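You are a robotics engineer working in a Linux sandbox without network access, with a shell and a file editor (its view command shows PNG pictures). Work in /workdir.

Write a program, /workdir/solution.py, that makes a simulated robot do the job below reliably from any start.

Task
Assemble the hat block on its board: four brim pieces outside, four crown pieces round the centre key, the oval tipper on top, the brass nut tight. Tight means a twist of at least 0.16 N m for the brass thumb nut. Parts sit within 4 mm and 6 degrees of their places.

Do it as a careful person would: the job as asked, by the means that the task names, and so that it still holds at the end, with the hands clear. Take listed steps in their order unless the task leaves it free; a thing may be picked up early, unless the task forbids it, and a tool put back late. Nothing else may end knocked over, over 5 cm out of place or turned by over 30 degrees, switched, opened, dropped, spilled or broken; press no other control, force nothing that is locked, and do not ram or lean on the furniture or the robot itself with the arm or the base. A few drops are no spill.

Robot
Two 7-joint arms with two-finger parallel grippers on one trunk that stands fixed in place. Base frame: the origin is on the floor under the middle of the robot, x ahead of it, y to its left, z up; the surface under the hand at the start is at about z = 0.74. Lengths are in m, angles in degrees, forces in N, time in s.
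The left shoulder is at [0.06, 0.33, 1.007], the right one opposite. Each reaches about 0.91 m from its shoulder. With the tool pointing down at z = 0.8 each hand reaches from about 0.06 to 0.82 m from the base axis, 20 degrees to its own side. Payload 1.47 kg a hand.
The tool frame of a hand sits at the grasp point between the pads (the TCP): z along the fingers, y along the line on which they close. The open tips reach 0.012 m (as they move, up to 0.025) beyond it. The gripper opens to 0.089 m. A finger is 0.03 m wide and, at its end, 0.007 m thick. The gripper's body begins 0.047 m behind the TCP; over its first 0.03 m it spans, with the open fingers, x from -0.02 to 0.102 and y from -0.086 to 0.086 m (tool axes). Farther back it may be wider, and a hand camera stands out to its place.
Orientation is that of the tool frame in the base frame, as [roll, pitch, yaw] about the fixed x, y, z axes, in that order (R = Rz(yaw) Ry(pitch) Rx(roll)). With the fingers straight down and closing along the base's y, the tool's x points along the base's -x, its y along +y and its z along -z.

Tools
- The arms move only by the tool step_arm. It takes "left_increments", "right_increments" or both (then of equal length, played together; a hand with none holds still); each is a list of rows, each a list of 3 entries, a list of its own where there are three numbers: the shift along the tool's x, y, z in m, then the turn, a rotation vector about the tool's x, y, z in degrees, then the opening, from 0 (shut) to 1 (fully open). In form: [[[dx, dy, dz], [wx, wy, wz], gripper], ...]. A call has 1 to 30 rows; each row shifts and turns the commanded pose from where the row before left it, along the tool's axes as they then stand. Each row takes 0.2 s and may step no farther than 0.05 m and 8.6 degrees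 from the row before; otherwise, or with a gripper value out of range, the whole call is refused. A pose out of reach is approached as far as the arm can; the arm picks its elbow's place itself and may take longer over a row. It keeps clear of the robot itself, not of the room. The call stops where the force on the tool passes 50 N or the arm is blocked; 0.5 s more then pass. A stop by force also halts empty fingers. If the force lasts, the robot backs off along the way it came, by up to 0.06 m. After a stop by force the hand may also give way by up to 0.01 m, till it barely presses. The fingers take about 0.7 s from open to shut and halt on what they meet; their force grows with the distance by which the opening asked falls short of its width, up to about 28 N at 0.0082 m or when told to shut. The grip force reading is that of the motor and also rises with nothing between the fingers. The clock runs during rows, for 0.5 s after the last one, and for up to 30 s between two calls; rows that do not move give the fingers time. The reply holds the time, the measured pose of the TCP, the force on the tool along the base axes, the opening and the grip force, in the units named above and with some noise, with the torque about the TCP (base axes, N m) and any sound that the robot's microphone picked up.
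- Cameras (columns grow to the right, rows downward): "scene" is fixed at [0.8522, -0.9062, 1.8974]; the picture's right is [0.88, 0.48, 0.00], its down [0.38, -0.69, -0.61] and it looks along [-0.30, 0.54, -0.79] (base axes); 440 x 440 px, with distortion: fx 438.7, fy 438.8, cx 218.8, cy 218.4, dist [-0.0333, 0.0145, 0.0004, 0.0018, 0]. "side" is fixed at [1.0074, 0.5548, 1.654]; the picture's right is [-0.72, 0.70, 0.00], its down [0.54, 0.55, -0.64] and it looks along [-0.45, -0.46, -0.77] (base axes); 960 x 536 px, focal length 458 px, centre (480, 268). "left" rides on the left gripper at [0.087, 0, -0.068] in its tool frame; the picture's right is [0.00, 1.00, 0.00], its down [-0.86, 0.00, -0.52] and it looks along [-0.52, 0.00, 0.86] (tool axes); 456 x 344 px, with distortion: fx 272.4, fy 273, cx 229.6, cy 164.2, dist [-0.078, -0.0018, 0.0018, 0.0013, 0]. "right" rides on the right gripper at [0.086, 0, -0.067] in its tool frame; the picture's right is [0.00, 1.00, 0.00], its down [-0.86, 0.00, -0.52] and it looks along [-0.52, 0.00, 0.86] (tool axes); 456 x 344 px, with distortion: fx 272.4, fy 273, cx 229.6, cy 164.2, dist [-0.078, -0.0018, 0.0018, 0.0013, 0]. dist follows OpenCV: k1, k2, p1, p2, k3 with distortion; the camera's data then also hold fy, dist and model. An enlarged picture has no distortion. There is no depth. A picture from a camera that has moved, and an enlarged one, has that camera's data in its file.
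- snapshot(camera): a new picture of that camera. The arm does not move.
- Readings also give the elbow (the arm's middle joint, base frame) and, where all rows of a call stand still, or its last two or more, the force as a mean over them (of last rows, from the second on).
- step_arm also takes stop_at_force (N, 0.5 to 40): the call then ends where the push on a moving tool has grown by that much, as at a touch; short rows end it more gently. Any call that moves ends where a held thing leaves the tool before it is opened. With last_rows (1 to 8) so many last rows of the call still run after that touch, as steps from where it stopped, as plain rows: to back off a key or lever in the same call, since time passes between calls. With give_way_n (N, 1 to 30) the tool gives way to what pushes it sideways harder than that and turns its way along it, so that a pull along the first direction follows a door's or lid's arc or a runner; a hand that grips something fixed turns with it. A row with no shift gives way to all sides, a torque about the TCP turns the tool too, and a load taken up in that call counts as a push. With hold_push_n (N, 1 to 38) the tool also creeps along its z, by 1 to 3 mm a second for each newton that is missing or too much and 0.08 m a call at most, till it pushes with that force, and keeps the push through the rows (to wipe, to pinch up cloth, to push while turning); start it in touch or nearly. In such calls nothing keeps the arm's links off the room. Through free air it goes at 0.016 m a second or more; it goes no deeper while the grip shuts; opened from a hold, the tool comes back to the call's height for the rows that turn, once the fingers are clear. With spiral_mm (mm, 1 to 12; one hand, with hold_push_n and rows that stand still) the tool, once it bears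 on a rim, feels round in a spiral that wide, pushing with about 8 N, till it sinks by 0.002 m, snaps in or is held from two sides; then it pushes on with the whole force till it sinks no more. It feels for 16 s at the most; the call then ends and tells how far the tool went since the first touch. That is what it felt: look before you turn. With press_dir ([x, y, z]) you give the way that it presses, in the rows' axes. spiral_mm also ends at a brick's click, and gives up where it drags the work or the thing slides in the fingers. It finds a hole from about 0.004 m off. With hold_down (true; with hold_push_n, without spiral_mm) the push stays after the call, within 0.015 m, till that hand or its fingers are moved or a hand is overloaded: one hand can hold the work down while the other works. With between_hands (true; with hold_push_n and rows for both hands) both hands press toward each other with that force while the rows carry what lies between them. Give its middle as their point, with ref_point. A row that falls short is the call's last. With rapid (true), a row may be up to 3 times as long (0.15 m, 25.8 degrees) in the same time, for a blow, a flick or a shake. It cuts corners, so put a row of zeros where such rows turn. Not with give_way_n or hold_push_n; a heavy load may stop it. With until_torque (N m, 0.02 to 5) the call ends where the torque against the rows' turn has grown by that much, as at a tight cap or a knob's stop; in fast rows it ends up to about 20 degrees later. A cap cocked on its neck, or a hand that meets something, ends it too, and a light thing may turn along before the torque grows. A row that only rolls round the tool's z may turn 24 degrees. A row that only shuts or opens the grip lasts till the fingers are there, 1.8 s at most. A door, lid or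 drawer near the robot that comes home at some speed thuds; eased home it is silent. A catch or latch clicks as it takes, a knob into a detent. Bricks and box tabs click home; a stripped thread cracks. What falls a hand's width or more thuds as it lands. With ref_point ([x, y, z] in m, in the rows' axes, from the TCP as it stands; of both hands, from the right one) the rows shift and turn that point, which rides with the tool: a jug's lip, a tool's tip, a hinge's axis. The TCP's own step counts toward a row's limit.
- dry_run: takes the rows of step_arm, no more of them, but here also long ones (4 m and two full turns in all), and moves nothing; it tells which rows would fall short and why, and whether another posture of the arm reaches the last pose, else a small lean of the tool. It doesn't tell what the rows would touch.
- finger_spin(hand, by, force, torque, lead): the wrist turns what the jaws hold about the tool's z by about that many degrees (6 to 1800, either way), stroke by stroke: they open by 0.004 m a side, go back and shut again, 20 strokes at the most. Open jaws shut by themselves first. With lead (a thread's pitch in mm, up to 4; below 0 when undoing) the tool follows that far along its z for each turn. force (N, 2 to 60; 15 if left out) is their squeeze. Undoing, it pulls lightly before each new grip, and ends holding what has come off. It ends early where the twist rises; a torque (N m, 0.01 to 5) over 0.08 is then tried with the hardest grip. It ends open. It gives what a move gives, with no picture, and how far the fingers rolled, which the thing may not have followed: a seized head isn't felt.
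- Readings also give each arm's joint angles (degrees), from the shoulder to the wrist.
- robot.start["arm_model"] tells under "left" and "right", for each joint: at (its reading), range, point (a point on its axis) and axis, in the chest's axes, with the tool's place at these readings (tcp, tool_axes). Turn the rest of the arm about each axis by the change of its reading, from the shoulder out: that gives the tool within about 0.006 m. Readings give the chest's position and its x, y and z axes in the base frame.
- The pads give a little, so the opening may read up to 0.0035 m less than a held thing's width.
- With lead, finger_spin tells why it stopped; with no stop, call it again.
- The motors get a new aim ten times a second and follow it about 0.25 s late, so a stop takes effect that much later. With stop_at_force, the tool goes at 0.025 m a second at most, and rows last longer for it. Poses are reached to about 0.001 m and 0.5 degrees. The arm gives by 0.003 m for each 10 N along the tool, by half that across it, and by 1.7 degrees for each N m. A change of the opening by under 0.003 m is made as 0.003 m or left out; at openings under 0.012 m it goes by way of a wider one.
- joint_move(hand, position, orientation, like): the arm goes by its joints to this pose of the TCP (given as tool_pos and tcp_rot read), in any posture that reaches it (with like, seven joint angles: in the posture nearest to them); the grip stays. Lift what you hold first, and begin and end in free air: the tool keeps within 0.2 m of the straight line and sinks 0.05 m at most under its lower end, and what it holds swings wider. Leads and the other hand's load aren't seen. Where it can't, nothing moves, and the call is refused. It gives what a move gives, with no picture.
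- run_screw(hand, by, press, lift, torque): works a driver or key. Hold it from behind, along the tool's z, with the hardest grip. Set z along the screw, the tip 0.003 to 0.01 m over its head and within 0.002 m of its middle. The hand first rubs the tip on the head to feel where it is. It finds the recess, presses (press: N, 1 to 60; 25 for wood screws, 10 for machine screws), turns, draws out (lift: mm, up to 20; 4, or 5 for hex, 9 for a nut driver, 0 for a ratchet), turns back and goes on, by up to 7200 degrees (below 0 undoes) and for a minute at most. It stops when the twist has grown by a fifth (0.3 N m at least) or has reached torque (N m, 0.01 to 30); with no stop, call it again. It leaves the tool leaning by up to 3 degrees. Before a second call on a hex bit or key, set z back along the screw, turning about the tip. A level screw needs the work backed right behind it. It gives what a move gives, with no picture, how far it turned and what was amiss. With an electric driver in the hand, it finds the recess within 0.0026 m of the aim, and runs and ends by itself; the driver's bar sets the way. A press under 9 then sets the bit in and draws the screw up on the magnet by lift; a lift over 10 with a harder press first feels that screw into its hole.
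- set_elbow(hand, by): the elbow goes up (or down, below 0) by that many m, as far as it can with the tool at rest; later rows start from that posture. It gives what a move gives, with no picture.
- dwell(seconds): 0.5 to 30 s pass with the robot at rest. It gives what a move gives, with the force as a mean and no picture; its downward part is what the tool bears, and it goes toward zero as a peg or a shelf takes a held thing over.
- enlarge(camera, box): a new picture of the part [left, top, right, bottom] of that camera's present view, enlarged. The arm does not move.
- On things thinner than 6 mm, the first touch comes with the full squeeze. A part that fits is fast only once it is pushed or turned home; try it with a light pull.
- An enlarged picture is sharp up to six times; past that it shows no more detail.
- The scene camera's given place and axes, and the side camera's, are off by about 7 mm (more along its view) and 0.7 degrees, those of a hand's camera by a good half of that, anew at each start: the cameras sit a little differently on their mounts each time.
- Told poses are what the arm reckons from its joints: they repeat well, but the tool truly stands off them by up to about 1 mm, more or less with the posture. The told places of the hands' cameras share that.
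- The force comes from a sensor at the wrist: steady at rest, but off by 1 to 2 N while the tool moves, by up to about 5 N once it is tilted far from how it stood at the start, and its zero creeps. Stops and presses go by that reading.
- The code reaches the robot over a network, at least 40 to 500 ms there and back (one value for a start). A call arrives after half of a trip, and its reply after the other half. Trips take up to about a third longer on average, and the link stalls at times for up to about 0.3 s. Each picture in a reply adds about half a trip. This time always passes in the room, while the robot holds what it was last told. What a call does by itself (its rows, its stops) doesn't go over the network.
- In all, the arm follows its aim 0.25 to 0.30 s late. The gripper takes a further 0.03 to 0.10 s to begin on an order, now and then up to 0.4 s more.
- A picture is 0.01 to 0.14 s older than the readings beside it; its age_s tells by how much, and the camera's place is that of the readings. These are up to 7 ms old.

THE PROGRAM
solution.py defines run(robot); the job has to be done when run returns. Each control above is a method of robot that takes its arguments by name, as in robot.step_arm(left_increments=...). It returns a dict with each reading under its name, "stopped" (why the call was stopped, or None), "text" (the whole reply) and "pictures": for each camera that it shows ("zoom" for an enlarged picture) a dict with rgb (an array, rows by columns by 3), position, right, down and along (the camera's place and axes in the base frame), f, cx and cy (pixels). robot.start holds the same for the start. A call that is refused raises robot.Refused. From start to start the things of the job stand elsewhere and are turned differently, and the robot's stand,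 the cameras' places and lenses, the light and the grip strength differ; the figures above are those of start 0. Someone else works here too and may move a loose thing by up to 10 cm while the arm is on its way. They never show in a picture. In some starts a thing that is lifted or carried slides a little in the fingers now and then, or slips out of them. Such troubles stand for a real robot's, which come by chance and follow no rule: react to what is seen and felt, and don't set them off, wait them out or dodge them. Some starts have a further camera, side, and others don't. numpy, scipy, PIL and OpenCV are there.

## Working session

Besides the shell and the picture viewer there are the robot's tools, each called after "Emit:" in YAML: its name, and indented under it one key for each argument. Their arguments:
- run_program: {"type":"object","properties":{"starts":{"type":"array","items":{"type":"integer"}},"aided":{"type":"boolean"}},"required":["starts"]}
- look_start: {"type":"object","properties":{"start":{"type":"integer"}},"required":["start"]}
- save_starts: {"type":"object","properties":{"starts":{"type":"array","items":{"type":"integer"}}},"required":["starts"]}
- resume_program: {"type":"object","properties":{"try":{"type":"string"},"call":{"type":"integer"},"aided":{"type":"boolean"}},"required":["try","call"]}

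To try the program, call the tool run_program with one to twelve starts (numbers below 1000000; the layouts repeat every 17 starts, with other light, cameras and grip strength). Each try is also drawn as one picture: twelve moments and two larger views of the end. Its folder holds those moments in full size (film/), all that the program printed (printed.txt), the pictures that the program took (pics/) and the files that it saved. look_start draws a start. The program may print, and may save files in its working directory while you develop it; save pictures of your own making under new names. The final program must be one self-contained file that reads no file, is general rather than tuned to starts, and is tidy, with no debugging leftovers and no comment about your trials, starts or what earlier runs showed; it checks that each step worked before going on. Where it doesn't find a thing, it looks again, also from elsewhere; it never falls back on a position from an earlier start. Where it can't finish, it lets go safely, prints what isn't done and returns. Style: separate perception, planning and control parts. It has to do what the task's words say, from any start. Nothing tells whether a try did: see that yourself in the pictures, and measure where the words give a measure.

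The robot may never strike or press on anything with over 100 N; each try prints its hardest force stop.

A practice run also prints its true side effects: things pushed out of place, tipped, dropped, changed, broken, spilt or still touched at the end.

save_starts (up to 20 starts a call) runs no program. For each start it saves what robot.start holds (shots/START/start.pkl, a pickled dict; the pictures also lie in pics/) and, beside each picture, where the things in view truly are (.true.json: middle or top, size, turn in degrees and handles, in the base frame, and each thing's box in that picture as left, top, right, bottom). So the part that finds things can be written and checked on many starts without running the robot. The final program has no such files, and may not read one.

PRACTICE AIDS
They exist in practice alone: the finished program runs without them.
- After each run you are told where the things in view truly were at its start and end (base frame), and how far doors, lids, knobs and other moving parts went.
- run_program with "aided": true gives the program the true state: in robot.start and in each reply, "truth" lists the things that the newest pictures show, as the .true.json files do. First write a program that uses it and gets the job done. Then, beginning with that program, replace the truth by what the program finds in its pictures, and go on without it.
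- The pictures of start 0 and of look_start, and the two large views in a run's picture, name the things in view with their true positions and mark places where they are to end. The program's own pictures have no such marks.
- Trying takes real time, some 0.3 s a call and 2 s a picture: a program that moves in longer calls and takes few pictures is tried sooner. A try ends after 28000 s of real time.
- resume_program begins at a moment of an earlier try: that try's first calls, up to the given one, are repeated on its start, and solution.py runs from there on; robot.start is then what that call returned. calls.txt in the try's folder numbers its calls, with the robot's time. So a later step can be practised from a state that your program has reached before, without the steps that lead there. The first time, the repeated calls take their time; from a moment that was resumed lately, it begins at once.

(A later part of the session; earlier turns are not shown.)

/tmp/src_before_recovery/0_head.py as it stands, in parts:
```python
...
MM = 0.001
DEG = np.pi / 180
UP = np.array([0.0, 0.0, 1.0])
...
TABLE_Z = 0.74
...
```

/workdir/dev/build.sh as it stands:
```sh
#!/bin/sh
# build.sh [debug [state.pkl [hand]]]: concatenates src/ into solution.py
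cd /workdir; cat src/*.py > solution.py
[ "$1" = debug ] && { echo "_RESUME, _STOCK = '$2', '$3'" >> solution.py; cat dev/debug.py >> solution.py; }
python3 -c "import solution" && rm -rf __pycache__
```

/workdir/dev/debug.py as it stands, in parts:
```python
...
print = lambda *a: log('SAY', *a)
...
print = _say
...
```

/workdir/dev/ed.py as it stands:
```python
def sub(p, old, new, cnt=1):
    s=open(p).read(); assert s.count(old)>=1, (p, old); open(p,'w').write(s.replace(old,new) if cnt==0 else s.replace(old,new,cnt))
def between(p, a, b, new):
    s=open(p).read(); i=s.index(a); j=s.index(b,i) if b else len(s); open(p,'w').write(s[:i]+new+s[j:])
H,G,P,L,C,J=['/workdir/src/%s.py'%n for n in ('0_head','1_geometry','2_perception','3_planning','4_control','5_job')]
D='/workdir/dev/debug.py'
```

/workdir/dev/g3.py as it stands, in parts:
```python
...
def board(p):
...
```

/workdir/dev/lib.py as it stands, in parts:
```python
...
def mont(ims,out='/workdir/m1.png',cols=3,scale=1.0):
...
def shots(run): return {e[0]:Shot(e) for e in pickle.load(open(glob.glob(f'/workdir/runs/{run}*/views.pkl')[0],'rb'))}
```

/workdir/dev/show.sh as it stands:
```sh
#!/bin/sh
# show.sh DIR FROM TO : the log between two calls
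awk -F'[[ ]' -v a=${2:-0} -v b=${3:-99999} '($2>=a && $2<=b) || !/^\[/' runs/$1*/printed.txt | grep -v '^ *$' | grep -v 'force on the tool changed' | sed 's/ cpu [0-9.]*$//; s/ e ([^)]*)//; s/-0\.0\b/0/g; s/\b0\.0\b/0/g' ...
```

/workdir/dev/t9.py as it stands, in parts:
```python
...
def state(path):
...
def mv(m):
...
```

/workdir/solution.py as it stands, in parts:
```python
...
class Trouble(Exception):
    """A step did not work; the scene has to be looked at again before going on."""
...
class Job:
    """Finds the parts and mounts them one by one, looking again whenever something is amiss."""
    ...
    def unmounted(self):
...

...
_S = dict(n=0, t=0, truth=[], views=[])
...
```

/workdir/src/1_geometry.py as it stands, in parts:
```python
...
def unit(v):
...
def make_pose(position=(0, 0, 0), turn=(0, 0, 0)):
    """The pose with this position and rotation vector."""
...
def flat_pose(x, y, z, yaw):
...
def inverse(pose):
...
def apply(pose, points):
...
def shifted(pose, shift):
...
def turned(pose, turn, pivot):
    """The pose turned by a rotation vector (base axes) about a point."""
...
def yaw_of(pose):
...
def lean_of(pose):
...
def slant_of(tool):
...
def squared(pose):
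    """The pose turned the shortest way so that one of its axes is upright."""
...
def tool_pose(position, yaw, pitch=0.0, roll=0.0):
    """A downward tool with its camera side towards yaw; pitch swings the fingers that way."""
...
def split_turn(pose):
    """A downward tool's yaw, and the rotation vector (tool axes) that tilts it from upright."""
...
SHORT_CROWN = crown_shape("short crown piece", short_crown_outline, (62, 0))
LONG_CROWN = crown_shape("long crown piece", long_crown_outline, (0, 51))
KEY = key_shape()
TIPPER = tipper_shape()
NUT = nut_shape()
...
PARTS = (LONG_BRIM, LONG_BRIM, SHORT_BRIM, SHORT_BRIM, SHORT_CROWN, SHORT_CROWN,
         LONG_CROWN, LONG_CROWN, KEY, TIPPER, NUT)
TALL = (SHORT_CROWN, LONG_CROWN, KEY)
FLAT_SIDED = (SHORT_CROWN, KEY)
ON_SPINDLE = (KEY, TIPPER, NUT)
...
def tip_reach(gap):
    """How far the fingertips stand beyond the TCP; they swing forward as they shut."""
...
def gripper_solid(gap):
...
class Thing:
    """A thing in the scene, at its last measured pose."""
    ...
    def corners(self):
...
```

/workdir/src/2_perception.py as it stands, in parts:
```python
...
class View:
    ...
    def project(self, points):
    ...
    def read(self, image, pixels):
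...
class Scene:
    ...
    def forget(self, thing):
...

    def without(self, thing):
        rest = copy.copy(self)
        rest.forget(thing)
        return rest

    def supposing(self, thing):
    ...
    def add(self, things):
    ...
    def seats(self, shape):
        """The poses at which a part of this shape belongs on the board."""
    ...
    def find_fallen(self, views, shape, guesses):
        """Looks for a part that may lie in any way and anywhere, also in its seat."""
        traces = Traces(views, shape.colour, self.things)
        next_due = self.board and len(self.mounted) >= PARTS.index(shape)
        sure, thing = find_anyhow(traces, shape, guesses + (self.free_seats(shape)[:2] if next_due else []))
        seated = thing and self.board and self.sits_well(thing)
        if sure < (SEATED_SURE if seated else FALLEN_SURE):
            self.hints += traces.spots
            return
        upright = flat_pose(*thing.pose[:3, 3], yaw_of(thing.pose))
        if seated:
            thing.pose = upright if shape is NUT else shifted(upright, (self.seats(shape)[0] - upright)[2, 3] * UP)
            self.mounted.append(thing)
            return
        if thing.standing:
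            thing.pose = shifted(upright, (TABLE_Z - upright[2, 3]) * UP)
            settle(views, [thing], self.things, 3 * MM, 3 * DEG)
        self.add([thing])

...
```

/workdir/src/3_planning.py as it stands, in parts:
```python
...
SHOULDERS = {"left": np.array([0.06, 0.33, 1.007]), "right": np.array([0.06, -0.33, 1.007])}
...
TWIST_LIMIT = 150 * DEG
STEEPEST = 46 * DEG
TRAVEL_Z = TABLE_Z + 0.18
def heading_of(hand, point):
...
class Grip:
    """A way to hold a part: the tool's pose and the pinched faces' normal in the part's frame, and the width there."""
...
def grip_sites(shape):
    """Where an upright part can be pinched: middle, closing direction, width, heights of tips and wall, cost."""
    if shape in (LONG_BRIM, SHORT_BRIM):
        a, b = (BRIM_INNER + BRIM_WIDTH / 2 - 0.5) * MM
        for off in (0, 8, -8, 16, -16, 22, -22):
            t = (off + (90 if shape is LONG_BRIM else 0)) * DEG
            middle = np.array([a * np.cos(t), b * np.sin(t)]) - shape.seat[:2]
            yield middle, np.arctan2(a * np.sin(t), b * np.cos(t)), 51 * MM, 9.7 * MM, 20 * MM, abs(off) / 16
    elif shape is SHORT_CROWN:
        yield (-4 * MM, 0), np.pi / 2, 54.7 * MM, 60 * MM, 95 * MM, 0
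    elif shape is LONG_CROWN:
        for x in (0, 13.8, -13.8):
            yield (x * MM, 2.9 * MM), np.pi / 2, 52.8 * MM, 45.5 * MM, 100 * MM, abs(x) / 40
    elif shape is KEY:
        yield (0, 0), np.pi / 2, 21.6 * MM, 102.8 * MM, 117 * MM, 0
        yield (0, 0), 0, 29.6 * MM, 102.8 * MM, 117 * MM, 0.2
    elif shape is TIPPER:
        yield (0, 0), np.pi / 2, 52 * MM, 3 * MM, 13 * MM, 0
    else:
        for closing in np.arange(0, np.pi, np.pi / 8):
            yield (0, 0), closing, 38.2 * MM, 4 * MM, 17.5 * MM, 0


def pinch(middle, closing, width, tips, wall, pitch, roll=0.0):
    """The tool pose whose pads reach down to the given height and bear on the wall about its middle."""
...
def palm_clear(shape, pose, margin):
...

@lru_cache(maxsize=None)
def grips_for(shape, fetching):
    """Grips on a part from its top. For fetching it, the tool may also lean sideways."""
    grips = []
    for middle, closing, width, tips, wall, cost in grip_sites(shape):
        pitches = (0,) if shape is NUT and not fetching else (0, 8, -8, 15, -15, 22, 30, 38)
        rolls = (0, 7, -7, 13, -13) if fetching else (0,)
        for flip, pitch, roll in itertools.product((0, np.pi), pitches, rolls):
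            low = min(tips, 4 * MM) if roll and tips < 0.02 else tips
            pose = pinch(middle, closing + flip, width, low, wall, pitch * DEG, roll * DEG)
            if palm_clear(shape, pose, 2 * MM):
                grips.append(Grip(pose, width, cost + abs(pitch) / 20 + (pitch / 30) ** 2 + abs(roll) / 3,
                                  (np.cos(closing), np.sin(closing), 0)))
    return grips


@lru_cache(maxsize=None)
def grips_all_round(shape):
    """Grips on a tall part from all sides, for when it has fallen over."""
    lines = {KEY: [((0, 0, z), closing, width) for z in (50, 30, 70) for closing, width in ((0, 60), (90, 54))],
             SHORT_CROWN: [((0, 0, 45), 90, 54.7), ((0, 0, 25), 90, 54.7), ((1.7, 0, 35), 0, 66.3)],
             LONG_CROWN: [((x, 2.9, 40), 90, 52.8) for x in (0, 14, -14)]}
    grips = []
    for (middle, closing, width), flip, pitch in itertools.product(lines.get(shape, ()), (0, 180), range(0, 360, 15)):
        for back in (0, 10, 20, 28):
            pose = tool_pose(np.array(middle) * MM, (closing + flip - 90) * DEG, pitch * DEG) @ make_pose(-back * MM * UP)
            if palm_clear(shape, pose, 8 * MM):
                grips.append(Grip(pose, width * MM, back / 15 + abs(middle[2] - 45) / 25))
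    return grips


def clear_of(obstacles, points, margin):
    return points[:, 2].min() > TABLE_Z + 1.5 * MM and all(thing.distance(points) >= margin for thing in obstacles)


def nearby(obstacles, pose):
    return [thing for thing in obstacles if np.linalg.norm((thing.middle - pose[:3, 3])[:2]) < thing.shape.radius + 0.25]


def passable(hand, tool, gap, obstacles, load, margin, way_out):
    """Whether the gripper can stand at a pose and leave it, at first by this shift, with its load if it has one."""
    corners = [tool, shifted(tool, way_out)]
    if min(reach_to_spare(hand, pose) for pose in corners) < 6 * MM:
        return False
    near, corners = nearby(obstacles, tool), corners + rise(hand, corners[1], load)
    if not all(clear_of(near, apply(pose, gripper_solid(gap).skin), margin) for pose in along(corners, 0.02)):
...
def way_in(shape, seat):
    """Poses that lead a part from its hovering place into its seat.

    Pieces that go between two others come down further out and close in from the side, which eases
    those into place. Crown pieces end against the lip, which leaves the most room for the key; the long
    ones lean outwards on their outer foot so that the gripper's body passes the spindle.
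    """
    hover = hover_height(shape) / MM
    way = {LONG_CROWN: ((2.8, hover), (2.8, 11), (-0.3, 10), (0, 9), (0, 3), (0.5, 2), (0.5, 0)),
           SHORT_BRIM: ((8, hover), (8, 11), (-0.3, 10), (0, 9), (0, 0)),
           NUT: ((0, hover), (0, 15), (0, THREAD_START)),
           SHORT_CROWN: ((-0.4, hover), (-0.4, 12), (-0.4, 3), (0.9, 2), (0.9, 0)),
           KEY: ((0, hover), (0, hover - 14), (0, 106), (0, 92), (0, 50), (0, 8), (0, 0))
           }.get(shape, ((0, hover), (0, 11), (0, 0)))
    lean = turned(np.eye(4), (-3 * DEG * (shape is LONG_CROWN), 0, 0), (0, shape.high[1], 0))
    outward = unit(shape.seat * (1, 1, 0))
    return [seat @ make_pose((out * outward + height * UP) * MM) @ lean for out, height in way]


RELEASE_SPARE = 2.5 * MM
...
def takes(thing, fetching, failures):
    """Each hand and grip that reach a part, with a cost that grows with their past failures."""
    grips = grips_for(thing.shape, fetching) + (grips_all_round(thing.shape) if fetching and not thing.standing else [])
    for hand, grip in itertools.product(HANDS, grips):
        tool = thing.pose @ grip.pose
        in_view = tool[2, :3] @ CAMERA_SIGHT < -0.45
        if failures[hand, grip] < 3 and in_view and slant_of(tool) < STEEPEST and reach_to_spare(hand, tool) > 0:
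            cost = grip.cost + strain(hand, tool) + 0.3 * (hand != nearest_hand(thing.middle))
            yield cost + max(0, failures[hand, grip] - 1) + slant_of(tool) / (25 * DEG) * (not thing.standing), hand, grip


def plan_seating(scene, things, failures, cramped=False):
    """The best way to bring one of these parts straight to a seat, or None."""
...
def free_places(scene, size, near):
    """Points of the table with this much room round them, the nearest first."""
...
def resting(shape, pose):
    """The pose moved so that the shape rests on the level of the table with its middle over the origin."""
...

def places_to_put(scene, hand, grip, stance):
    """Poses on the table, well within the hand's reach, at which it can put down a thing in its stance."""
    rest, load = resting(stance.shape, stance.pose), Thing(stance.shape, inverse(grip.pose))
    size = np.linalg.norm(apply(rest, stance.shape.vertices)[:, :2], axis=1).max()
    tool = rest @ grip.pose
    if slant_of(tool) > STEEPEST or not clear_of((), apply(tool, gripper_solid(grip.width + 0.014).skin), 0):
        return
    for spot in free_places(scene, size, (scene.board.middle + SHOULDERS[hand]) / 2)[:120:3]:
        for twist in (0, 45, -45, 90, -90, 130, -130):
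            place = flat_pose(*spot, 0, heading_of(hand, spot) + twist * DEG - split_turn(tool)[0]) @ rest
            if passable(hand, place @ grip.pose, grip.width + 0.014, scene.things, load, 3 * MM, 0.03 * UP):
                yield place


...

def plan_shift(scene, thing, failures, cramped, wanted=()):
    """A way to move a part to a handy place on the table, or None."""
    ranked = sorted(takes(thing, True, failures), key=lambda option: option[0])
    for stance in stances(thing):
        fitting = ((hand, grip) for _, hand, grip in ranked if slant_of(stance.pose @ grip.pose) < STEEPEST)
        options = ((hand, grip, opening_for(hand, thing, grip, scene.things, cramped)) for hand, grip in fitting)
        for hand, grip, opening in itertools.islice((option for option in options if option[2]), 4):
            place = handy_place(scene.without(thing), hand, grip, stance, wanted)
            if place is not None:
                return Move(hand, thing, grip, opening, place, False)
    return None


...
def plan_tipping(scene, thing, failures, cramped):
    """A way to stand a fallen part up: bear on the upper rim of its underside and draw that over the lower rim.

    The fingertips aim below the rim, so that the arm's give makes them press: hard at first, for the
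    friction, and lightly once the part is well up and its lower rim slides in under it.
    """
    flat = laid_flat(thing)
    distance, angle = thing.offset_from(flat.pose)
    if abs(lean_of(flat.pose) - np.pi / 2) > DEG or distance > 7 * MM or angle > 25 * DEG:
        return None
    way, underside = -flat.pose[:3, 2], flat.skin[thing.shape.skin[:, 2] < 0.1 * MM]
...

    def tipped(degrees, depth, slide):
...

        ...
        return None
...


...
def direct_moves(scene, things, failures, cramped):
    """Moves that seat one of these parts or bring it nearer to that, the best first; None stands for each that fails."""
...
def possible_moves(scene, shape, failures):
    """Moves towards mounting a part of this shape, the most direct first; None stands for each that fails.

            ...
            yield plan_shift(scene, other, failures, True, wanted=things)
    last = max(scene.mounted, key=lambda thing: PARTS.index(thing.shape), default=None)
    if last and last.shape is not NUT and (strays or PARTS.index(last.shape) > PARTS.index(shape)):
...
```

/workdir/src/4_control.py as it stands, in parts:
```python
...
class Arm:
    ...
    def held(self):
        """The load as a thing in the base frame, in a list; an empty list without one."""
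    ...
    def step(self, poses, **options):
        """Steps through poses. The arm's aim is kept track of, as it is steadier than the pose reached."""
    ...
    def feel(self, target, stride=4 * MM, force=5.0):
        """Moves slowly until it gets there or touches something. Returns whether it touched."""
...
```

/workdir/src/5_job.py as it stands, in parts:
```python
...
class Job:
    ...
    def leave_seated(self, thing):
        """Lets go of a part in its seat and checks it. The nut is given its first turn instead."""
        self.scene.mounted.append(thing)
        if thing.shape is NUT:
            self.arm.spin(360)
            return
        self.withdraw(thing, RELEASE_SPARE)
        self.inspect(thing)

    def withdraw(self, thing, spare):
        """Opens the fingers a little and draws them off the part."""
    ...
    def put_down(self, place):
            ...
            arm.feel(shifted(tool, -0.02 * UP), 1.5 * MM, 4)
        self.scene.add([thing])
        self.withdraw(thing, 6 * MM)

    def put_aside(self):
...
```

```bash
cd /workdir && export OMP_NUM_THREADS=1 OPENBLAS_NUM_THREADS=1; cp -r src /tmp/src_043 && cat > /tmp/e.py <<'E'
exec(open('/workdir/dev/ed.py').read())
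sub(G, "TALL = (SHORT_CROWN, LONG_CROWN, KEY)\n", "CROWNS = (SHORT_CROWN, LONG_CROWN)\nTALL = (*CROWNS, KEY)\n")
sub(L, "STEEPEST = 46 * DEG", "STEEPEST = 53 * DEG")
sub(L, """        yield (0, 0), np.pi / 2, 52 * MM, 3 * MM, 13 * MM, 0
""", """        for x in (0, 20, -20):
            yield (x * MM, 0), np.pi / 2, 52 * MM, 3 * MM, 13 * MM, abs(x) / 12
""")
sub(L, "if fetching else (0,)", "if fetching and wall > 15 * MM else (0,)")
between(L, "@lru_cache(maxsize=None)\ndef grips_all_round", "def clear_of", '''def grips_all_round(shape):
    """Grips on a tall part from all sides."""
    lines = {KEY: [((0, 0, z), closing, width) for z in (50, 30, 70) for closing, width in ((0, 60), (90, 54))],
             SHORT_CROWN: [((0, 0, 45), 90, 54.7), ((0, 0, 25), 90, 54.7), ((1.7, 0, 35), 0, 66.3)],
             LONG_CROWN: [((x, 2.9, 40), 90, 52.8) for x in (0, 14, -14)]}
    for (middle, closing, width), flip, pitch in itertools.product(lines[shape], (0, 180), range(0, 360, 15)):
        for back in (0, 10, 20, 28):
            pose = tool_pose(np.array(middle) * MM, (closing + flip - 90) * DEG, pitch * DEG) @ make_pose(-back * MM * UP)
            if palm_clear(shape, pose, 8 * MM):
                yield Grip(pose, width * MM, back / 15 + abs(middle[2] - 45) / 25)


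def grips_for_turning(shape):
    """Steep grips that allow a quarter turn from upside down onto the edge, or from the edge onto the underside."""
    width, back, count = {TIPPER: (52 * MM, 13 * MM, 2), NUT: (38.2 * MM, 5.5 * MM, 4)}.get(shape, (0, 0, 0))
    upside_down = make_pose(shape.high[2] * UP, (np.pi, 0, 0))
    for yaw in np.linspace(0, 2 * np.pi, count, endpoint=False):
        for frame, pitch in ((upside_down, 52 * DEG), (np.eye(4), -38 * DEG)):
            middle = -np.sign(pitch) * back * np.array([np.cos(yaw), np.sin(yaw)])
            yield Grip(frame @ pinch(middle, yaw + np.pi / 2, width, 3 * MM, 19 * MM, pitch), width, 3)


@lru_cache(maxsize=None)
def grips_when_fallen(shape):
    return [*grips_for(shape, True), *(grips_all_round if shape in TALL else grips_for_turning)(shape)]


''')
sub(L, "    grips = grips_for(thing.shape, fetching) + (grips_all_round(thing.shape) if fetching and not thing.standing else [])\n",
 "    grips = grips_when_fallen(thing.shape) if fetching and not thing.standing else grips_for(thing.shape, fetching)\n")
between(L, "def places_to_put", "def plan_shift", '''def on_end(thing):
    return thing.shape is TIPPER and abs(thing.pose[2, 0]) > 0.9


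def swivel(tool, thing):
    """Tool poses that lead a thing from its end down onto its underside, and the thing's pose after them.

    It turns between the pads, while the tool straightens up and bears on it so that its foot does not slip.
    """
    pads = apply(tool, (tip_reach(0.052) - 6 * MM) * UP)
    foot = np.r_[(thing.pose[:2, 3]), TABLE_Z]
    over = unit(np.cross(thing.pose[:3, 2], UP))
    straight = unit(np.cross(UP, tool[:3, 2])) * slant_of(tool)
    poses = [shifted(tool, -depth * MM * UP) for depth in (2, 4)]
    for share in np.linspace(0, 1, 21):
        point = turned(make_pose(pads - 6 * MM * UP), share * 87 * DEG * over, foot)[:3, 3]
        poses.append(shifted(turned(tool, share * straight, pads), point - pads))
    flat = turned(thing.pose, np.pi / 2 * over, foot)
    return poses, flat_pose(*flat[:2, 3], TABLE_Z, yaw_of(flat))


def places_to_put(scene, hand, grip, stance):
    """Poses on the table, well within the hand's reach, at which it can put down a thing in its stance."""
    rest = Thing(stance.shape, resting(stance.shape, stance.pose))
    load, gap, tool = Thing(stance.shape, inverse(grip.pose)), grip.width + 0.014, rest.pose @ grip.pose
    if slant_of(tool) > STEEPEST or not clear_of((), apply(tool, gripper_solid(gap).skin), 0):
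        return
    tools = [tool, swivel(tool, rest)[0][-1]] if on_end(rest) else [tool]
    size = 2 * rest.shape.radius if on_end(rest) else np.linalg.norm(rest.corners[:, :2], axis=1).max()
    for spot in free_places(scene, size, (scene.board.middle + SHOULDERS[hand]) / 2)[:120:3]:
        for twist in (0, 45, -45, 90, -90, 130, -130):
            place = flat_pose(*spot, 0, heading_of(hand, spot) + twist * DEG - split_turn(tool)[0])
            if all(passable(hand, place @ pose, gap, scene.things, load, 3 * MM, 0.03 * UP) for pose in tools):
                yield place @ rest.pose


def stances(thing):
    """The ways in which a part could be put down, the best first: upright, on the nearest side, or as it is.

    A tipper or nut that is upside down is turned over by way of its edge.
    """
    lean, flat = lean_of(thing.pose), thing.shape in (TIPPER, NUT)
    if flat and (lean > 135 * DEG or on_end(thing)):
        poses = [make_pose(turn=np.pi / 2 * np.array(axis)) for axis in ((0, 1, 0), (0, -1, 0), (1, 0, 0), (-1, 0, 0))]
    else:
        poses = [np.eye(4)] if flat or lean < 20 * DEG else [np.eye(4), squared(thing.pose), thing.pose]
    return [Thing(thing.shape, pose) for pose in poses]


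def can_go_on(scene, thing):
    """Whether there is a next step towards its seat for a part that has been put down."""
    if thing.standing:
        return plan_seating(scene, [thing], Counter())
    if thing.shape is NUT:
        return plan_shift(scene, thing, Counter(), False)
    return thing.shape not in TALL or lean_of(thing.pose) > 120 * DEG or plan_tipping(scene, thing, Counter(), False)


def handy_place(scene, hand, grip, stance, wanted=()):
    """A place for a part in the hand from which it can be dealt with, or else a wanted one can; or None."""
    for place in itertools.islice(places_to_put(scene, hand, grip, stance), 60):
        thing = Thing(stance.shape, place)
        after = scene.supposing(thing)
        if (any(itertools.islice(direct_moves(after, wanted, Counter(), True), 1 + len(wanted))) if wanted
                else can_go_on(after, thing)):
            return place
    return None


''')
sub(L, "    if abs(lean_of(flat.pose) - np.pi / 2) > DEG or distance", "    if thing.shape is NUT or abs(lean_of(flat.pose) - np.pi / 2) > DEG or distance")
between(L, "    last = max(scene.mounted", None, '''    latest = sorted(scene.mounted, key=lambda thing: -PARTS.index(thing.shape))[:3]
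    if latest and latest[0].shape is not NUT:
        too_early = PARTS.index(latest[0].shape) > PARTS.index(shape)
        if too_early or strays and any(direct_moves(scene.without(*latest), strays, failures, True)):
            yield plan_shift(scene, latest[0], failures, True)
''')
sub(P, """    def without(self, thing):
        rest = copy.copy(self)
        rest.forget(thing)
""", """    def without(self, *things):
        rest = copy.copy(self)
        for thing in things:
            rest.forget(thing)
""")
sub(P, """        upright = flat_pose(*thing.pose[:3, 3], yaw_of(thing.pose))
""", """        if shape is NUT:
            thing.pose = thing.pose @ flat_pose(0, 0, 0, np.arctan2(thing.pose[2, 1], thing.pose[2, 0]))
        upright = flat_pose(*thing.pose[:3, 3], yaw_of(thing.pose))
""")
sub(J, """        self.scene.add([thing])
        self.withdraw(thing, 6 * MM)
""", """        if on_end(thing):
            poses, thing.pose = swivel(arm.aim, arm.held()[0])
            arm.step(poses)
        self.scene.add([thing])
        self.withdraw(thing, 6 * MM)
""")
# crowns are pressed to the lip
sub(L, "(0, 9), (0, 3), (0.5, 2), (0.5, 0)),", "(0, 9), (0, 0)),")
sub(L, "((-0.4, hover), (-0.4, 12), (-0.4, 3), (0.9, 2), (0.9, 0)),", "((-0.4, hover), (-0.4, 12), (-0.4, 0)),")
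sub(L, """    those into place. Crown pieces end against the lip, which leaves the most room for the key; the long
    ones lean outwards on their outer foot so that the gripper's body passes the spindle.
""", """    those into place. The long crown pieces lean outwards on their outer foot so that the gripper's body
    passes the spindle.
""")
sub(J, """        \"\"\"Lets go of a part in its seat and checks it. The nut is given its first turn instead.\"\"\"
""", """        \"\"\"Lets go of a part in its seat and checks it. The nut is given its first turn instead.

        Crown pieces are first eased out against the lip, which leaves the most room for the key.
        \"\"\"
""")
sub(J, """        self.withdraw(thing, RELEASE_SPARE)
""", """        if thing.shape in CROWNS:
            outward = thing.pose[:3, :3] @ unit(thing.shape.seat * (1, 1, 0))
            self.arm.feel(shifted(self.arm.aim, 2.6 * MM * outward), 1 * MM, 4)
        self.withdraw(thing, RELEASE_SPARE)
""")
E
python3 /tmp/e.py; cat > /tmp/a.py <<'E'
import sys
__name__='x'
exec(open('/workdir/dev/t9.py').read())
def first(sc,shape):
    t0=time.time(); m=next(filter(None,possible_moves(sc,shape,Counter())),None); print(mv(m),'%.1fs'%(time.time()-t0)); return m
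first(state('/workdir/runs/042_start121/state0785.pkl'),TIPPER)
for r in ('042_start118','042_start119'):
  for p in sorted(glob.glob(f'/workdir/runs/{r}/state*.pkl')):
    sc=state(p)
    if any(t.shape is TIPPER and lean_of(t.pose)>2 for t in sc.loose):
        print(p); m=first(sc,TIPPER)
        if m:
            P,F=swivel(m.goal@m.grip.pose,Thing(TIPPER,m.goal))
            for q in P[::3]+P[-1:]: print(q[:3,3].round(3),round(slant_of(q)/DEG),(apply(q,gripper_solid(.052).vertices)[:,2].min()-.74).round(4))
            print(F.round(2), m.goal.round(2))
        break
n=[t for t in sc.loose if t.shape is NUT][0]
n.pose=n.pose@make_pose(NUT.high[2]*UP,(np.pi,0,0)); sc.mounted.append(Thing(TIPPER,sc.seats(TIPPER)[0])); sc.loose=[n]
m=first(sc,NUT); n.pose=m.goal; m=first(sc,NUT); n.pose=m.goal; first(sc,NUT)
E
python3 /tmp/a.py
```

```text
tipper right c1.7 slant 0 [0.43 0.09] lean 0->0 5.6s
/workdir/runs/042_start118/state0655.pkl
tipper right c3.0 slant 52 [ 0.53 -0.27] lean 180->90 0.3s
[ 0.538 -0.268  0.819] 38 0.0517
[ 0.542 -0.267  0.815] 36 0.048
[ 0.555 -0.265  0.814] 30 0.0468
[ 0.566 -0.264  0.809] 25 0.0427
[ 0.576 -0.263  0.802] 19 0.0358
[ 0.584 -0.262  0.792] 13 0.0267
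[ 0.589 -0.261  0.78 ] 8 0.0158
[ 0.591 -0.261  0.767] 2 0.0038
[ 0.591 -0.261  0.762] 0 -0.0004
[[-0.99  0.13  0.    0.59]
 [-0.13 -0.99 -0.   -0.26]
 [-0.    0.    1.    0.74]
 [ 0.    0.    0.    1.  ]] [[-0.    0.13 -0.99  0.53]
 [-0.   -0.99 -0.13 -0.27]
 [-1.    0.    0.    0.8 ]
 [ 0.    0.    0.    1.  ]]
/workdir/runs/042_start119/state0559.pkl
tipper right c3.0 slant 52 [ 0.59 -0.3 ] lean 180->90 0.1s
[ 0.598 -0.299  0.819] 38 0.0517
[ 0.602 -0.299  0.815] 36 0.048
[ 0.615 -0.298  0.814] 30 0.0468
[ 0.626 -0.297  0.809] 25 0.0427
[ 0.636 -0.297  0.802] 19 0.0358
[ 0.644 -0.296  0.792] 13 0.0267
[ 0.65  -0.296  0.78 ] 8 0.0158
[ 0.652 -0.296  0.767] 2 0.0038
[ 0.652 -0.296  0.762] 0 -0.0004
[[-1.    0.06  0.    0.65]
 [-0.06 -1.   -0.   -0.3 ]
 [-0.    0.    1.    0.74]
 [ 0.    0.    0.    1.  ]] [[-0.    0.06 -1.    0.59]
 [-0.   -1.   -0.06 -0.3 ]
 [-1.    0.    0.    0.8 ]
 [ 0.    0.    0.    1.  ]]
thumb nut right c3.0 slant 52 [ 0.32 -0.15] lean 180->90 0.9s
thumb nut right c3.0 slant 52 [ 0.31 -0.15] lean 90->0 0.2s
thumb nut right c0.0 slant 0 [0.48 0.04] lean 0->0 0.1s
```

```bash
cd /workdir && sed -i 's/share \* 87 \* DEG \* over/share * 84 * DEG * over/; s/foot = np.r_\[(thing.pose\[:2, 3\]), TABLE_Z\]/foot = np.r_[thing.pose[:2, 3], TABLE_Z]/' src/3_planning.py && dev/build.sh debug /workdir/runs/042_start118/state0655.pkl
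```

```text
(no output)
```

Emit:
resume_program:
  try: "042_start118"
  call: 655
  aided: true

```text
start 118: the program ran to its end; ended at 1317 s after 121 calls; force stops 0; side effects: hat long0 was dropped, not set down; hat tipper was dropped, not set down; hat short0 was dropped, not set down; picture: runs/046_start118/film.png
truly, at the start (base frame, m): block board middle [0.445, 0.088, 0.817], turned -93.0 degrees; long brim piece middle [0.29, 0.403, 0.751], turned -96.0 degrees; long brim piece middle [0.434, 0.399, 0.751], turned -89.0 degrees; short brim piece middle [0.634, 0.364, 0.751], turned 65.0 degrees; short brim piece middle [0.595, 0.576, 0.751], turned 84.0 degrees; short crown piece middle [0.414, -0.137, 0.79], turned -107.0 degrees; short crown piece middle [0.386, -0.24, 0.79], turned 79.0 degrees; long crown piece middle [0.576, -0.129, 0.79], turned -3.0 degrees; long crown piece middle [0.538, -0.301, 0.79], turned -1.0 degrees; centre key block middle [0.426, -0.455, 0.798], turned -114.0 degrees; oval tipper middle [0.286, -0.176, 0.75], turned -108.0 degrees; brass thumb nut middle [0.383, -0.355, 0.75], turned 102.0 degrees; blocked hat middle [0.76, 0.1, 0.792], turned -90.0 degrees
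truly, at the end (base frame, m): block board middle [0.445, 0.088, 0.817], turned -93.0 degrees; long brim piece middle [0.352, 0.094, 0.771], turned 87.0 degrees; long brim piece middle [0.537, 0.083, 0.771], turned -93.0 degrees; short brim piece middle [0.437, -0.032, 0.771], turned -93.0 degrees; short brim piece middle [0.451, 0.207, 0.771], turned 87.0 degrees; short crown piece middle [0.441, 0.023, 0.81], turned -93.0 degrees; short crown piece middle [0.448, 0.152, 0.81], turned 87.0 degrees; long crown piece middle [0.499, 0.085, 0.81], turned -93.0 degrees; long crown piece middle [0.39, 0.091, 0.81], turned 87.0 degrees; centre key block middle [0.444, 0.088, 0.818], turned -93.0 degrees; oval tipper middle [0.443, 0.088, 0.87], turned 87.0 degrees; brass thumb nut middle [0.445, 0.088, 0.891], turned 85.0 degrees
```

```bash
cd /workdir && W=200 dev/show.sh 046_start118 655 760 | head -60
```

```text
[655 0] CAL (0.4 -2.5 7.8|0.2 -0.1 0.1) (-0.2 3.5 1.2|-0.1 0.1 -0.1)
[662 982]   asm True 0.87 [445.5  87.6 740.6] 86.92 (0.6 0.5| -0.1) (0.8 -0.5 0|0 0 -0.3) (0.1 0.3| -0.3)
[662 982] INSP 0.88 0.91 0.90 0.89 0.94 0.76 0.91 0.82 0.82 TRUE board [0.445, 0.088] -93.0 lbp(1.1 0.7 -0.8|0 t0) lbp(0.2 -0.3 -0.8|0 t0) sbp(1.7 -1.7 -0.8|0 t0) sbp(0.6 0.2 -0.8|0 t0) scp(1.4 -0.6 -
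[662 982] PLAN tipper right at [ 0.32  -0.167] c3.0 p-128 r0 g(-19,-0) o74 FETCH[ 0.35 -0.21] lean 180->90
[666 989]   loose 0.72 [ 319.8 -168.3  749.2] 109.4
[667 990]   gap 74.0 -> 74.1 [-0.3  1.2  0.6]
[670 1000]   feel  (0.7 0.3 0.1|0 0 -0.1) [-0.5  1.   0.5] 
[671 1000]   loose 0.62 [ 319.5 -167.6  749.2] 108.6
[672 1001]   feel  (-0.3 0.2 0.1|0 -0.1 0.2) [-0.5  1.1  0.6] 
[673 1004]   feel  (0.4 -0.3 0.1|0 -0.1 0.2) [-0.8  1.   0.6] 
[674 1005]   gap 0 -> 52.0 [-0.7  1.   0.6]
[678 1015]   held 0.98 (0.5 0.5 -2.5|0.4 2.7 -0.6)
[681 1024]   feel  (-0.4 -0.6 0.2|0 0 -0.2) [-0.6  1.3 -0.1] 
[682 1027]   feel  (0.2 -0.1 0.4|0 0 -0.2) [-0.7  1.  -0.2] 
[683 1029]   feel TOUCH (0 0.4 21.7|0 -0.1 -0.2) [-0.6  1.2  0.7] [-0.6, 20.4, 25.4, 121.0, -6.8, 81.5, 7.5]
[685 1035]   gap 65.5 -> 65.3 [-0.3  1.1  0.6]
[686 1038]   feel  (0.7 -0.2 -0.9|-0.1 0.5 0.2) [-0.4  0.9  0.2] 
[686 1038] PLAN tipper right at [ 0.408 -0.181] c0.0 p0 r0 g(0,-0) o74 seat[0.45 0.09]
[691 1044]   loose 0.92 [ 407.3 -180.6  750.4] -157.2
[692 1045]   gap 74.0 -> 74.1 [-0.4  0.9  0.6]
[695 1054]   feel  (0.1 -0.4 -0.4|-0.2 -0.1 0.1) [-0.5  1.1  0.6] 
[696 1054]   loose 0.84 [ 407.1 -180.8  750.4] -157.3
[697 1055]   feel  (0.4 -0.3 0.2|-0.2 -0.1 0.2) [-0.4  0.9  0.6] 
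[698 1058]   feel  (0.2 -0.4 0|-0.2 0 0.2) [-0.5  0.9  0.2] 
[699 1059]   gap 0 -> 52.0 [-0.3  0.9  0.4]
[703 1066]   held 0.86 (-0.5 1.1 -0.4|0.3 0.3 0.1)
[703 1066]   asm True 0.80 [445.7  88.7 740.4] 86.92 (0.6 0.6| -0.1) (0.8 -0.5 0|0 0 -0.3) (0.1 0.3| -0.3)
[705 1070]   feel  (-0.1 -0.3 0.3|0 -0.2 0.2) [-0.5  1.   0. ] 
[706 1070]   held 0.87 (-0.2 1.0 -0.1|0.5 0.2 0.2)
[706 1070]   asm True 0.81 [445.8  88.9 740.4] 86.92 (0.6 0.6| -0.1) (0.8 -0.5 0|0 0 -0.3) (0.1 0.3| -0.3)
[707 1071]   feel  (-0.3 -0.2 -0.4|-0.1 0.1 0.1) [-0.4  1.  -0.1] 
[707 1071]   square (-0.3 -0.2 -0.4|-0.1 0.1 0.1)
[708 1075]   feel TOUCH (0.5 0.4 5.8|-0.1 0.1 0.2) [-0.6  0.7  1.2] [34.9, 23.0, 14.9, 98.4, -7.3, 59.5, -34.6]
[709 1075]   held 0.87 (-0.4 0.9 -0.3|0.3 0.3 0.2)
[710 1078]   feel TOUCH (0.3 0.2 5.8|0 0 0) [-0.7  0.4  1.2] [34.8, 22.9, 14.9, 98.5, -7.3, 59.5, -34.6]
[711 1084]   stopped step_arm stopped in row 1 (right hand): it sank and bears again, or is held from two sides; the commanded pose is now the measured one
[711 1084]   spin ['right_tool_pos: [0.4431, 0.0892, 0.8853]', 'right_tcp_rot: [179.5, 0.4, 87.2]', 'right_wrist_force: [-0.3, 0.6, 1.3]', 'right_ft_torque: [-0.1, -0.08, 0.04]', 'right_finger_gap: 0.
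[712 1085]   feel  (0.1 0 0|-0.1 -0.1 0.2) [-0.4  1.1  0.5] 
[712 1085]   WIGGLE True [-0.4  1.1  0.5]
[713 1086]   feel TOUCH (0 0 2.6|-0.1 -0.1 0.2) [-0.5  1.   1. ] [34.8, 23.8, 15.0, 100.1, -7.9, 57.0, -34.3]
[714 1086]   held 0.85 (-0.6 1.2 -0.1|0.5 0.5 0)
[715 1088]   gap 58.5 -> 58.0 [-0.6  1.   0.6]
[716 1090]   feel  (-0.2 -0.1 -0.4|0 0 0) [-0.6  1.   0.1] 
[724 1094]   asm True 0.88 [445.4  87.3 740.2] 86.96 (0.8 -0.4 0|0 0 -0.3) (0.1 0.2| -0.3) (-0.5 -1.3 0|0 0 0.4)
[724 1094] INSP 0.88 0.89 0.88 0.89 0.93 0.73 0.94 0.85 0.81 0.91 TRUE board [0.445, 0.088] -93.0 lbp(1.1 0.7 -0.8|0 t0) lbp(0.2 -0.3 -0.8|0 t0) sbp(1.7 -1.7 -0.8|0 t0) sbp(0.6 0.2 -0.8|0 t0) scp(1.4 
[724 1094] PLAN thumb nut right at [ 0.387 -0.363] c0.0 p0 r0 g(-0,0) o60 seat[0.45 0.09]
[728 1100]   loose 1.00 [ 387.  -363.3  750.1] 4.2
[729 1102]   gap 60.2 -> 60.1 [-0.5  1.   0.1]
[732 1111]   feel  (-0.4 -1.3 -0.4|-0.3 0.4 0.1) [-0.7  0.8  0.2] 
[733 1111]   loose 1.00 [ 386.7 -363.1  750.1] 4.2
[734 1112]   feel  (-0.3 0.1 -0.1|-0.3 0.4 0.1) [-0.4  1.3  0.2] 
[735 1114]   feel  (-0.2 0.2 -0.2|-0.3 0.3 0.1) [-0.4  0.9  0.7] 
[736 1116]   gap 0 -> 38.0 [-0.5  0.9  0.5]
[741 1125]   held 1.00 (0.5 0.6 -0.5|0.2 0.3 0)
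[741 1125]   asm True 0.85 [446.   88.2 740.3] 86.96 (0.8 -0.2 0|0 0 -0.3) (0.1 0 0|0 0 -0.2) (-0.3 -1.4 0|0 0 0.3)
[743 1129]   feel  (0.1 0.1 -0.7|-0.3 0.1 0) [-0.6  1.  -0.7] 
[745 1129]   held 1.00 (0.3 0.1 -0.7|0.2 0.2 -0.1)
[745 1129]   asm True 0.85 [445.7  88.4 740.3] 86.95 (0.8 -0.2 0|0 0 -0.2) (0.1 0 0|0 0 -0.2) (-0.3 -1.5 0|0 0 0.2)
[746 1130]   feel  (-0.6 0.3 0.6|-0.3 0.1 0.1) [-0.5  0.9 -0.9] 
[750 1135]   square (0.1 -0.1 0.3|-0.3 0.2 0.1)
```

```bash
cd /workdir && cat > dev/x_flip.py <<'E'

_adv0, _lc0, _cl0 = Job.advance, Job.look_closely, Job.check_load
def _adv(job):
    shape = (job.unmounted() or [None])[0]
    if shape in _FLIP and ('flipped', shape) not in _S:
        _S['flipped', shape] = 1
        t = next(t for t in job.scene.loose if t.shape is shape); t.pose = t.pose @ make_pose(shape.high[2] * UP, (np.pi, 0, 0))
        Job.look_closely = lambda *a, **k: None; Job.check_load = lambda *a: True
        for _ in range(1 + (shape is NUT)): _adv0(job)
        Job.look_closely, Job.check_load = _lc0, _cl0
        job.scene.loose = [t for t in job.scene.loose if t.shape is not shape]
        raise Trouble('it was turned upside down')
    _adv0(job)
Job.advance = _adv
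E
cat > dev/flip.sh <<'E'
#!/bin/sh
cd /workdir; dev/build.sh debug $2 $3; echo "_FLIP = $1" >> solution.py; cat dev/x_flip.py >> solution.py; python3 -c "import solution"; rm -rf __pycache__
E
chmod +x dev/flip.sh; dev/flip.sh "(TIPPER, NUT)" /workdir/runs/044_start202/state0405.pkl
```

```text
(no output)
```

Emit:
resume_program:
  try: "044_start202"
  call: 405
  aided: true

```text
start 202: the program ran to its end; ended at 3933 s after 1775 calls; force stops 0; side effects: none; picture: runs/047_start202/film.png
truly, at the start (base frame, m): block board middle [0.479, 0.132, 0.817], turned 173.0 degrees; long brim piece middle [0.351, 0.47, 0.751], turned -91.0 degrees; long brim piece middle [0.484, 0.494, 0.751], turned -82.0 degrees; short brim piece middle [0.669, 0.433, 0.751], turned 85.0 degrees; short brim piece middle [0.651, 0.607, 0.751], turned 93.0 degrees; short crown piece middle [0.431, -0.174, 0.79], turned 122.0 degrees; short crown piece middle [0.617, -0.332, 0.79], turned -150.0 degrees; long crown piece middle [0.589, -0.093, 0.79], turned 9.0 degrees; long crown piece middle [0.686, -0.238, 0.79], turned -6.0 degrees; centre key block middle [0.363, -0.368, 0.798], turned -115.0 degrees; oval tipper middle [0.321, -0.189, 0.75], turned 101.0 degrees; brass thumb nut middle [0.511, -0.194, 0.75], turned -9.0 degrees
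truly, at the end (base frame, m): block board middle [0.48, 0.133, 0.817], turned 173.0 degrees; long brim piece middle [0.469, 0.041, 0.771], turned 173.0 degrees; long brim piece middle [0.491, 0.225, 0.771], turned -7.0 degrees; short brim piece middle [0.599, 0.119, 0.771], turned -6.0 degrees; short brim piece middle [0.361, 0.147, 0.771], turned 174.0 degrees; short crown piece middle [0.544, 0.126, 0.81], turned -6.0 degrees; short crown piece middle [0.416, 0.14, 0.81], turned 173.0 degrees; long crown piece middle [0.474, 0.079, 0.81], turned 174.0 degrees; long crown piece middle [0.487, 0.187, 0.81], turned -7.0 degrees; centre key block middle [0.481, 0.133, 0.818], turned 174.0 degrees; oval tipper middle [0.481, 0.133, 0.87], turned -6.0 degrees; brass thumb nut middle [0.31, -0.091, 0.75], turned 171.0 degrees
```

```bash
cd /workdir && W=170 dev/show.sh 047_start202 405 1000 | grep -v "  feel  \|asm\|INSP\|square" | head -90
```

```text
[405 0] CAL (-2.6 1.7 -1.6|-0.3 -0.2 -0.1) (-1.4 2.7 -1.2|0 0.3 -0.1)
[412 670] PLAN tipper right at [ 0.32  -0.189] c3.0 p-128 r0 g(-19,-0) o74 FETCH[ 0.67 -0.11] lean 180->90
[416 679]   gap 74.0 -> 73.7 [-0.4 -0.4  0.4]
[422 693]   gap 0 -> 52.1 [-0.2 -0.5  0.5]
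[431 716]   feel TOUCH (-0.5 -0.3 19.8|0.2 0 -0.4) [-0.3 -0.6 -0.4] [37.7, 51.5, -8.4, 70.4, -32.1, 70.9, -62.6]
[433 723]   gap 65.6 -> 66.0 [-0.5 -0.3  0. ]
[434 725] SAY Looking again, because it was turned upside down.
[434 725]   TRUTH ot[0.653, -0.068, 0.751] y-71.0 t180
[450 745] FALLEN tipper 0.59 (array([ 0.829, -0.475,  0.809]), array([ 0.04,  0.9 , -0.43]), '44') spots [[0.55, -0.52, 0.8], [0.53, -0.4, 0.84], [0.87, -0.53, 0.78]] 2 T
[450 745] UPDATE True 5 missing []
[457 758] PLAN STROKE tipper right dragging at [ 0.829 -0.475  0.809] slant 20 to [ 0.704 -0.272  0.868]
[461 766]   loose 0 [ 829.1 -475.1  809.1] 5.5
[461 766] SAY Looking again, because the tipper is not where it was.
[461 766]   TRUTH ot[0.653, -0.068, 0.751] y-71.0 t180
[476 784] FALLEN tipper 0.27 (array([ 0.666, -0.642,  0.999]), array([-0.72, -0.39, -0.57]), '210') spots [[0.39, -0.6, 0.8], [0.55, -0.61, 0.81], [0.21, -0.6, 0.77]] 2 T
[476 784] UPDATE True 5 missing ['tipper']
[520 857] FALLEN tipper 0.57 (array([ 0.653, -0.067,  0.75 ]), array([-0.,  0., -1.]), '-1') spots [[0.49, -0.6, 0.82], [0.82, -0.59, 0.8], [0.64, -0.06, 0.77]] 2 TRUTH [
[520 857] UPDATE True 14 missing []
[527 880] PLAN tipper right at [ 0.653 -0.067] c3.0 p-128 r0 g(-19,-0) o74 FETCH[ 0.67 -0.11] lean 180->90
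[531 887]   loose 0.88 [653.2 -68.8 749.9] 108.5
[532 888]   gap 74.0 -> 73.9 [-0.4 -0.6  0.6]
[536 898]   loose 0.78 [652.8 -68.7 749.9] 108.4
[539 903]   gap 0 -> 52.1 [-0.3 -0.5  0.7]
[543 911]   held 0.93 (0.4 -0.2 -2.6|0.7 3.0 0.2)
[548 925]   feel TOUCH (-0.4 -0.4 21.8|-0.4 0 0.1) [-0.6 -0.6 -0.1] [39.0, 52.5, -9.1, 69.9, -34.9, 72.2, -61.6]
[550 932]   gap 65.6 -> 65.3 [-0.1 -0.1  0. ]
[551 935] PLAN tipper right at [ 0.645 -0.05 ] c0.0 p0 r0 g(0,-0) o74 seat[0.48 0.13]
[556 941]   loose 0.97 [646.9 -54.1 750.4] -70.5
[557 942]   gap 74.0 -> 73.9 [-0.5 -0.1 -0.2]
[561 952]   loose 0.91 [647.  -54.5 750.5] -70.5
[564 957]   gap 0 -> 52.1 [-0.4 -0.1 -0.2]
[568 966]   held 0.90 (-0.5 -0.5 -0.5|0.2 -0.1 0)
[571 970]   held 0.88 (-0.3 -0.2 -0.2|0.4 0 0)
[578 983]   feel TOUCH (0 0.2 3.2|0 0 0.3) [-0.7 -0.6  0.4] [58.5, 35.5, -14.6, 81.9, 9.0, 64.1, 48.6]
[579 983]   held 0.81 (-0.2 0.1 -0.3|0.3 0 -0.1)
[580 986]   gap 58.6 -> 58.8 [-0.6 -0.2  0.1]
[589 993] PLAN thumb nut right at [ 0.511 -0.194] c3.0 p-128 r0 g(-13,-0) o60 FETCH[ 0.31 -0.08] lean 180->90
[593 1001]   gap 60.2 -> 60.0 [-0.1 -0.4  0. ]
[599 1016]   gap 0 -> 37.2 [-0.3 -0.3  0. ]
[608 1040]   feel TOUCH (0.4 0.3 20.9|0 0.1 -0.3) [-0.8 -0.6 -0.6] [67.6, 24.5, -10.9, 122.2, -15.7, 67.7, -21.7]
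[609 1041]   gap 50.2 -> 50.4 [-0.8 -0.4 -0.5]
[610 1044] PLAN thumb nut right at [ 0.31 -0.09] c3.0 p-38 r-0 g(-11,-0) o60 FETCH[ 0.31 -0.09] lean 90->0
[615 1051]   gap 60.2 -> 60.0 [-0.5 -0.2  0.2]
[621 1067]   gap 0 -> 37.7 [-0.7 -0.1  0.3]
[630 1090]   feel TOUCH (0.3 -0.2 19.4|0.1 -0.1 0) [-0.8 -0.5 -1.6] [125.9, 67.9, -75.3, 122.1, 39.7, 77.5, -67.5]
[631 1091]   gap 50.7 -> 50.9 [-0.8 -0.3 -0.6]
[632 1094] SAY Looking again, because it was turned upside down.
[632 1094]   TRUTH btn[0.311, -0.091, 0.75] y-80.0 t180
[648 1116] UPDATE True 5 missing []
[655 1121] PLAN thumb nut right at [ 0.313 -0.09 ] c0.0 p0 r0 g(-0,0) o60 seat[0.48 0.13]
[659 1127]   loose 0.92 [311.5 -89.4 750.1] 0
[660 1128]   gap 60.2 -> 59.5 [-0.7 -0.2 -0.2]
[664 1137]   loose 0.96 [311.8 -89.  750.1] 0
[667 1142]   gap 0 -> 37.7 [-1.1  0.1 -0.3]
[672 1150]   held 1.00 (0.8 -0.2 0.4|0.2 -1.5 0.2)
[676 1154]   held 1.00 (1.1 -0.5 0.3|-0.1 -1.7 0.3)
[683 1164]   feel TOUCH (0 -0.3 7.5|-0.3 0.4 0.2) [-0.6 -0.2 -0.2] [45.6, 31.0, 2.9, 82.3, -1.7, 65.5, 9.6]
[684 1164]   held 1.00 (1.1 -0.5 0|-0.1 -1.3 0.4)
[685 1181]   spin ['right_tool_pos: [0.4748, 0.132, 0.9215]', 'right_tcp_rot: [-179.9, -2.0, 38.4]', 'right_wrist_force: [0.5, -1.7, 5.7]', 'right_ft_torque: [-0.01, -0.1
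[686 1182]   WIGGLE False [ 0.6 -1.3  5.5]
[687 1182]   held 1.00 (1.0 -0.4 -1.0|-0.4 -2.3 0.3)
[687 1182] SAY The thumb nut did not go in; trying again.
[687 1182]   TRUTH btn[0.474, 0.131, 0.904] y-89.0 t180
[690 1184]   held 1.00 (1.3 -0.7 -0.7|-0.2 -3.0 0.7)
[694 1190]   feel TOUCH (0.3 0.5 7.6|0.1 0.1 -0.1) [-0.8 -0.2 -0.3] [44.8, 29.8, 3.9, 84.8, -2.4, 62.6, 9.9]
[695 1190]   held 1.00 (1.3 -0.4 -0.7|0.1 -2.8 0.9)
[696 1208]   spin ['right_tool_pos: [0.476, 0.131, 0.9204]', 'right_tcp_rot: [179.9, -3.5, 38.8]', 'right_wrist_force: [0.2, -3.3, 6.5]', 'right_ft_torque: [-0.02, -0.19,
[697 1208]   WIGGLE False [-0.7 -3.6  6.4]
[698 1208]   held 1.00 (1.6 -0.4 -1.3|-0.6 -3.3 0.9)
[698 1208] SAY The thumb nut did not go in; trying again.
[698 1208]   TRUTH btn[0.476, 0.131, 0.904] y-94.0 t179
[701 1210]   held 1.00 (2.3 -0.6 -1.8|0 -4.5 0.7)
[701 1210] SAY Looking again, because the thumb nut has to be gripped anew.
[701 1210]   TRUTH btn[0.476, 0.132, 0.908] y-94.0 t179
[703 1212]   held 1.00 (2.4 -0.4 -1.6|0.1 -4.2 0.8)
[705 1217]   held 1.00 (2.4 -0.6 -1.7|0.4 -5.1 0.9)
[710 1231]   feel TOUCH (0.2 0 20.7|-0.2 -0.3 0.1) [-0.9 -0.3  0.2] [37.1, 0.4, 6.6, 159.1, -3.0, 15.4, 2.5]
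[711 1232]   gap 50.2 -> 50.4 [-0.9 -0.3 -0.3]
[728 1253] UPDATE True 5 missing []
[735 1260] PLAN thumb nut right at [ 0.31 -0.09] c0.0 p0 r0 g(-0,0) o60 seat[0.48 0.13]
[739 1265]   loose 0.96 [310.2 -90.  750.1] -1.9
[740 1267]   gap 60.2 -> 60.0 [-0.8 -0.3 -0.2]
[744 1276]   loose 0.98 [310.6 -89.9 750.1] -1.9
[747 1281]   gap 0 -> 36.7 [-1.   0.  -0.3]
[752 1289]   held 1.00 (1.1 0 0|0.5 -1.0 -0.4)
[756 1293]   held 1.00 (1.3 -0.3 -0.2|0 -1.7 -0.1)
[759 1298]   feel TOUCH (0.2 0.4 7.7|0.1 -0.1 0) [-0.6  0.  -0.1] [44.6, 30.7, 4.3, 82.9, -2.8, 64.7, 10.9]
[760 1298]   held 1.00 (1.3 -0.4 -0.4|0.3 -1.5 -0.3)
[761 1316]   spin ['right_tool_pos: [0.4769, 0.1347, 0.9222]', 'right_tcp_rot: [-179.7, -2.1, 37.9]', 'right_wrist_force: [-4.2, -1.7, 6.6]', 'right_ft_torque: [-0.02, -0
[762 1316]   WIGGLE False [-2.7  0.5  5.7]
```

```bash
cd /workdir && export OMP_NUM_THREADS=1 OPENBLAS_NUM_THREADS=1; cat > /tmp/a.py <<'E'
exec(open('/workdir/dev/lib.py').read())
S=shots('047_start202'); U=shots('044_start202')
import pickle
print([k for k in S if k<700])
def crop(s,shape,half=45):
    t=s.held if s.held and s.held.shape is shape else [t for t in s.scene.things if t.shape is shape][0]
    v=s.views[0]; c=v.project(t.middle[None])[0].astype(int)
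    im=np.pad(v.rgb,((half,half),(half,half),(0,0)))[c[1]:c[1]+2*half,c[0]:c[0]+2*half]
    return cv2.resize(im,(344,344),interpolation=cv2.INTER_CUBIC)
un=[k for k in U if k>440 and any(t.shape is NUT for t in U[k].scene.loose)][:3]
print(un)
ims=[crop(S[659],NUT),crop(S[664],NUT,60),crop(S[676],NUT,80)]+[crop(U[k],NUT,h) for k,h in zip(un[1:],(45,60))]
ims.append(cv2.resize([s for k,s in S.items() if 434<k<451][1].views[0].rgb,(344,344)))
mont(ims,cols=3)
E
python3 /tmp/a.py
```

```text
[412, 426, 438, 441, 444, 447, 450, 457, 461, 464, 467, 470, 473, 476, 480, 483, 486, 489, 492, 495, 498, 502, 505, 508, 511, 514, 517, 520, 527, 531, 536, 543, 556, 561, 568, 571, 579, 589, 603, 625, 636, 639, 642, 645, 648, 655, 659, 664, 672, 676, 684, 687, 690, 695, 698]
[446, 450, 455]
```

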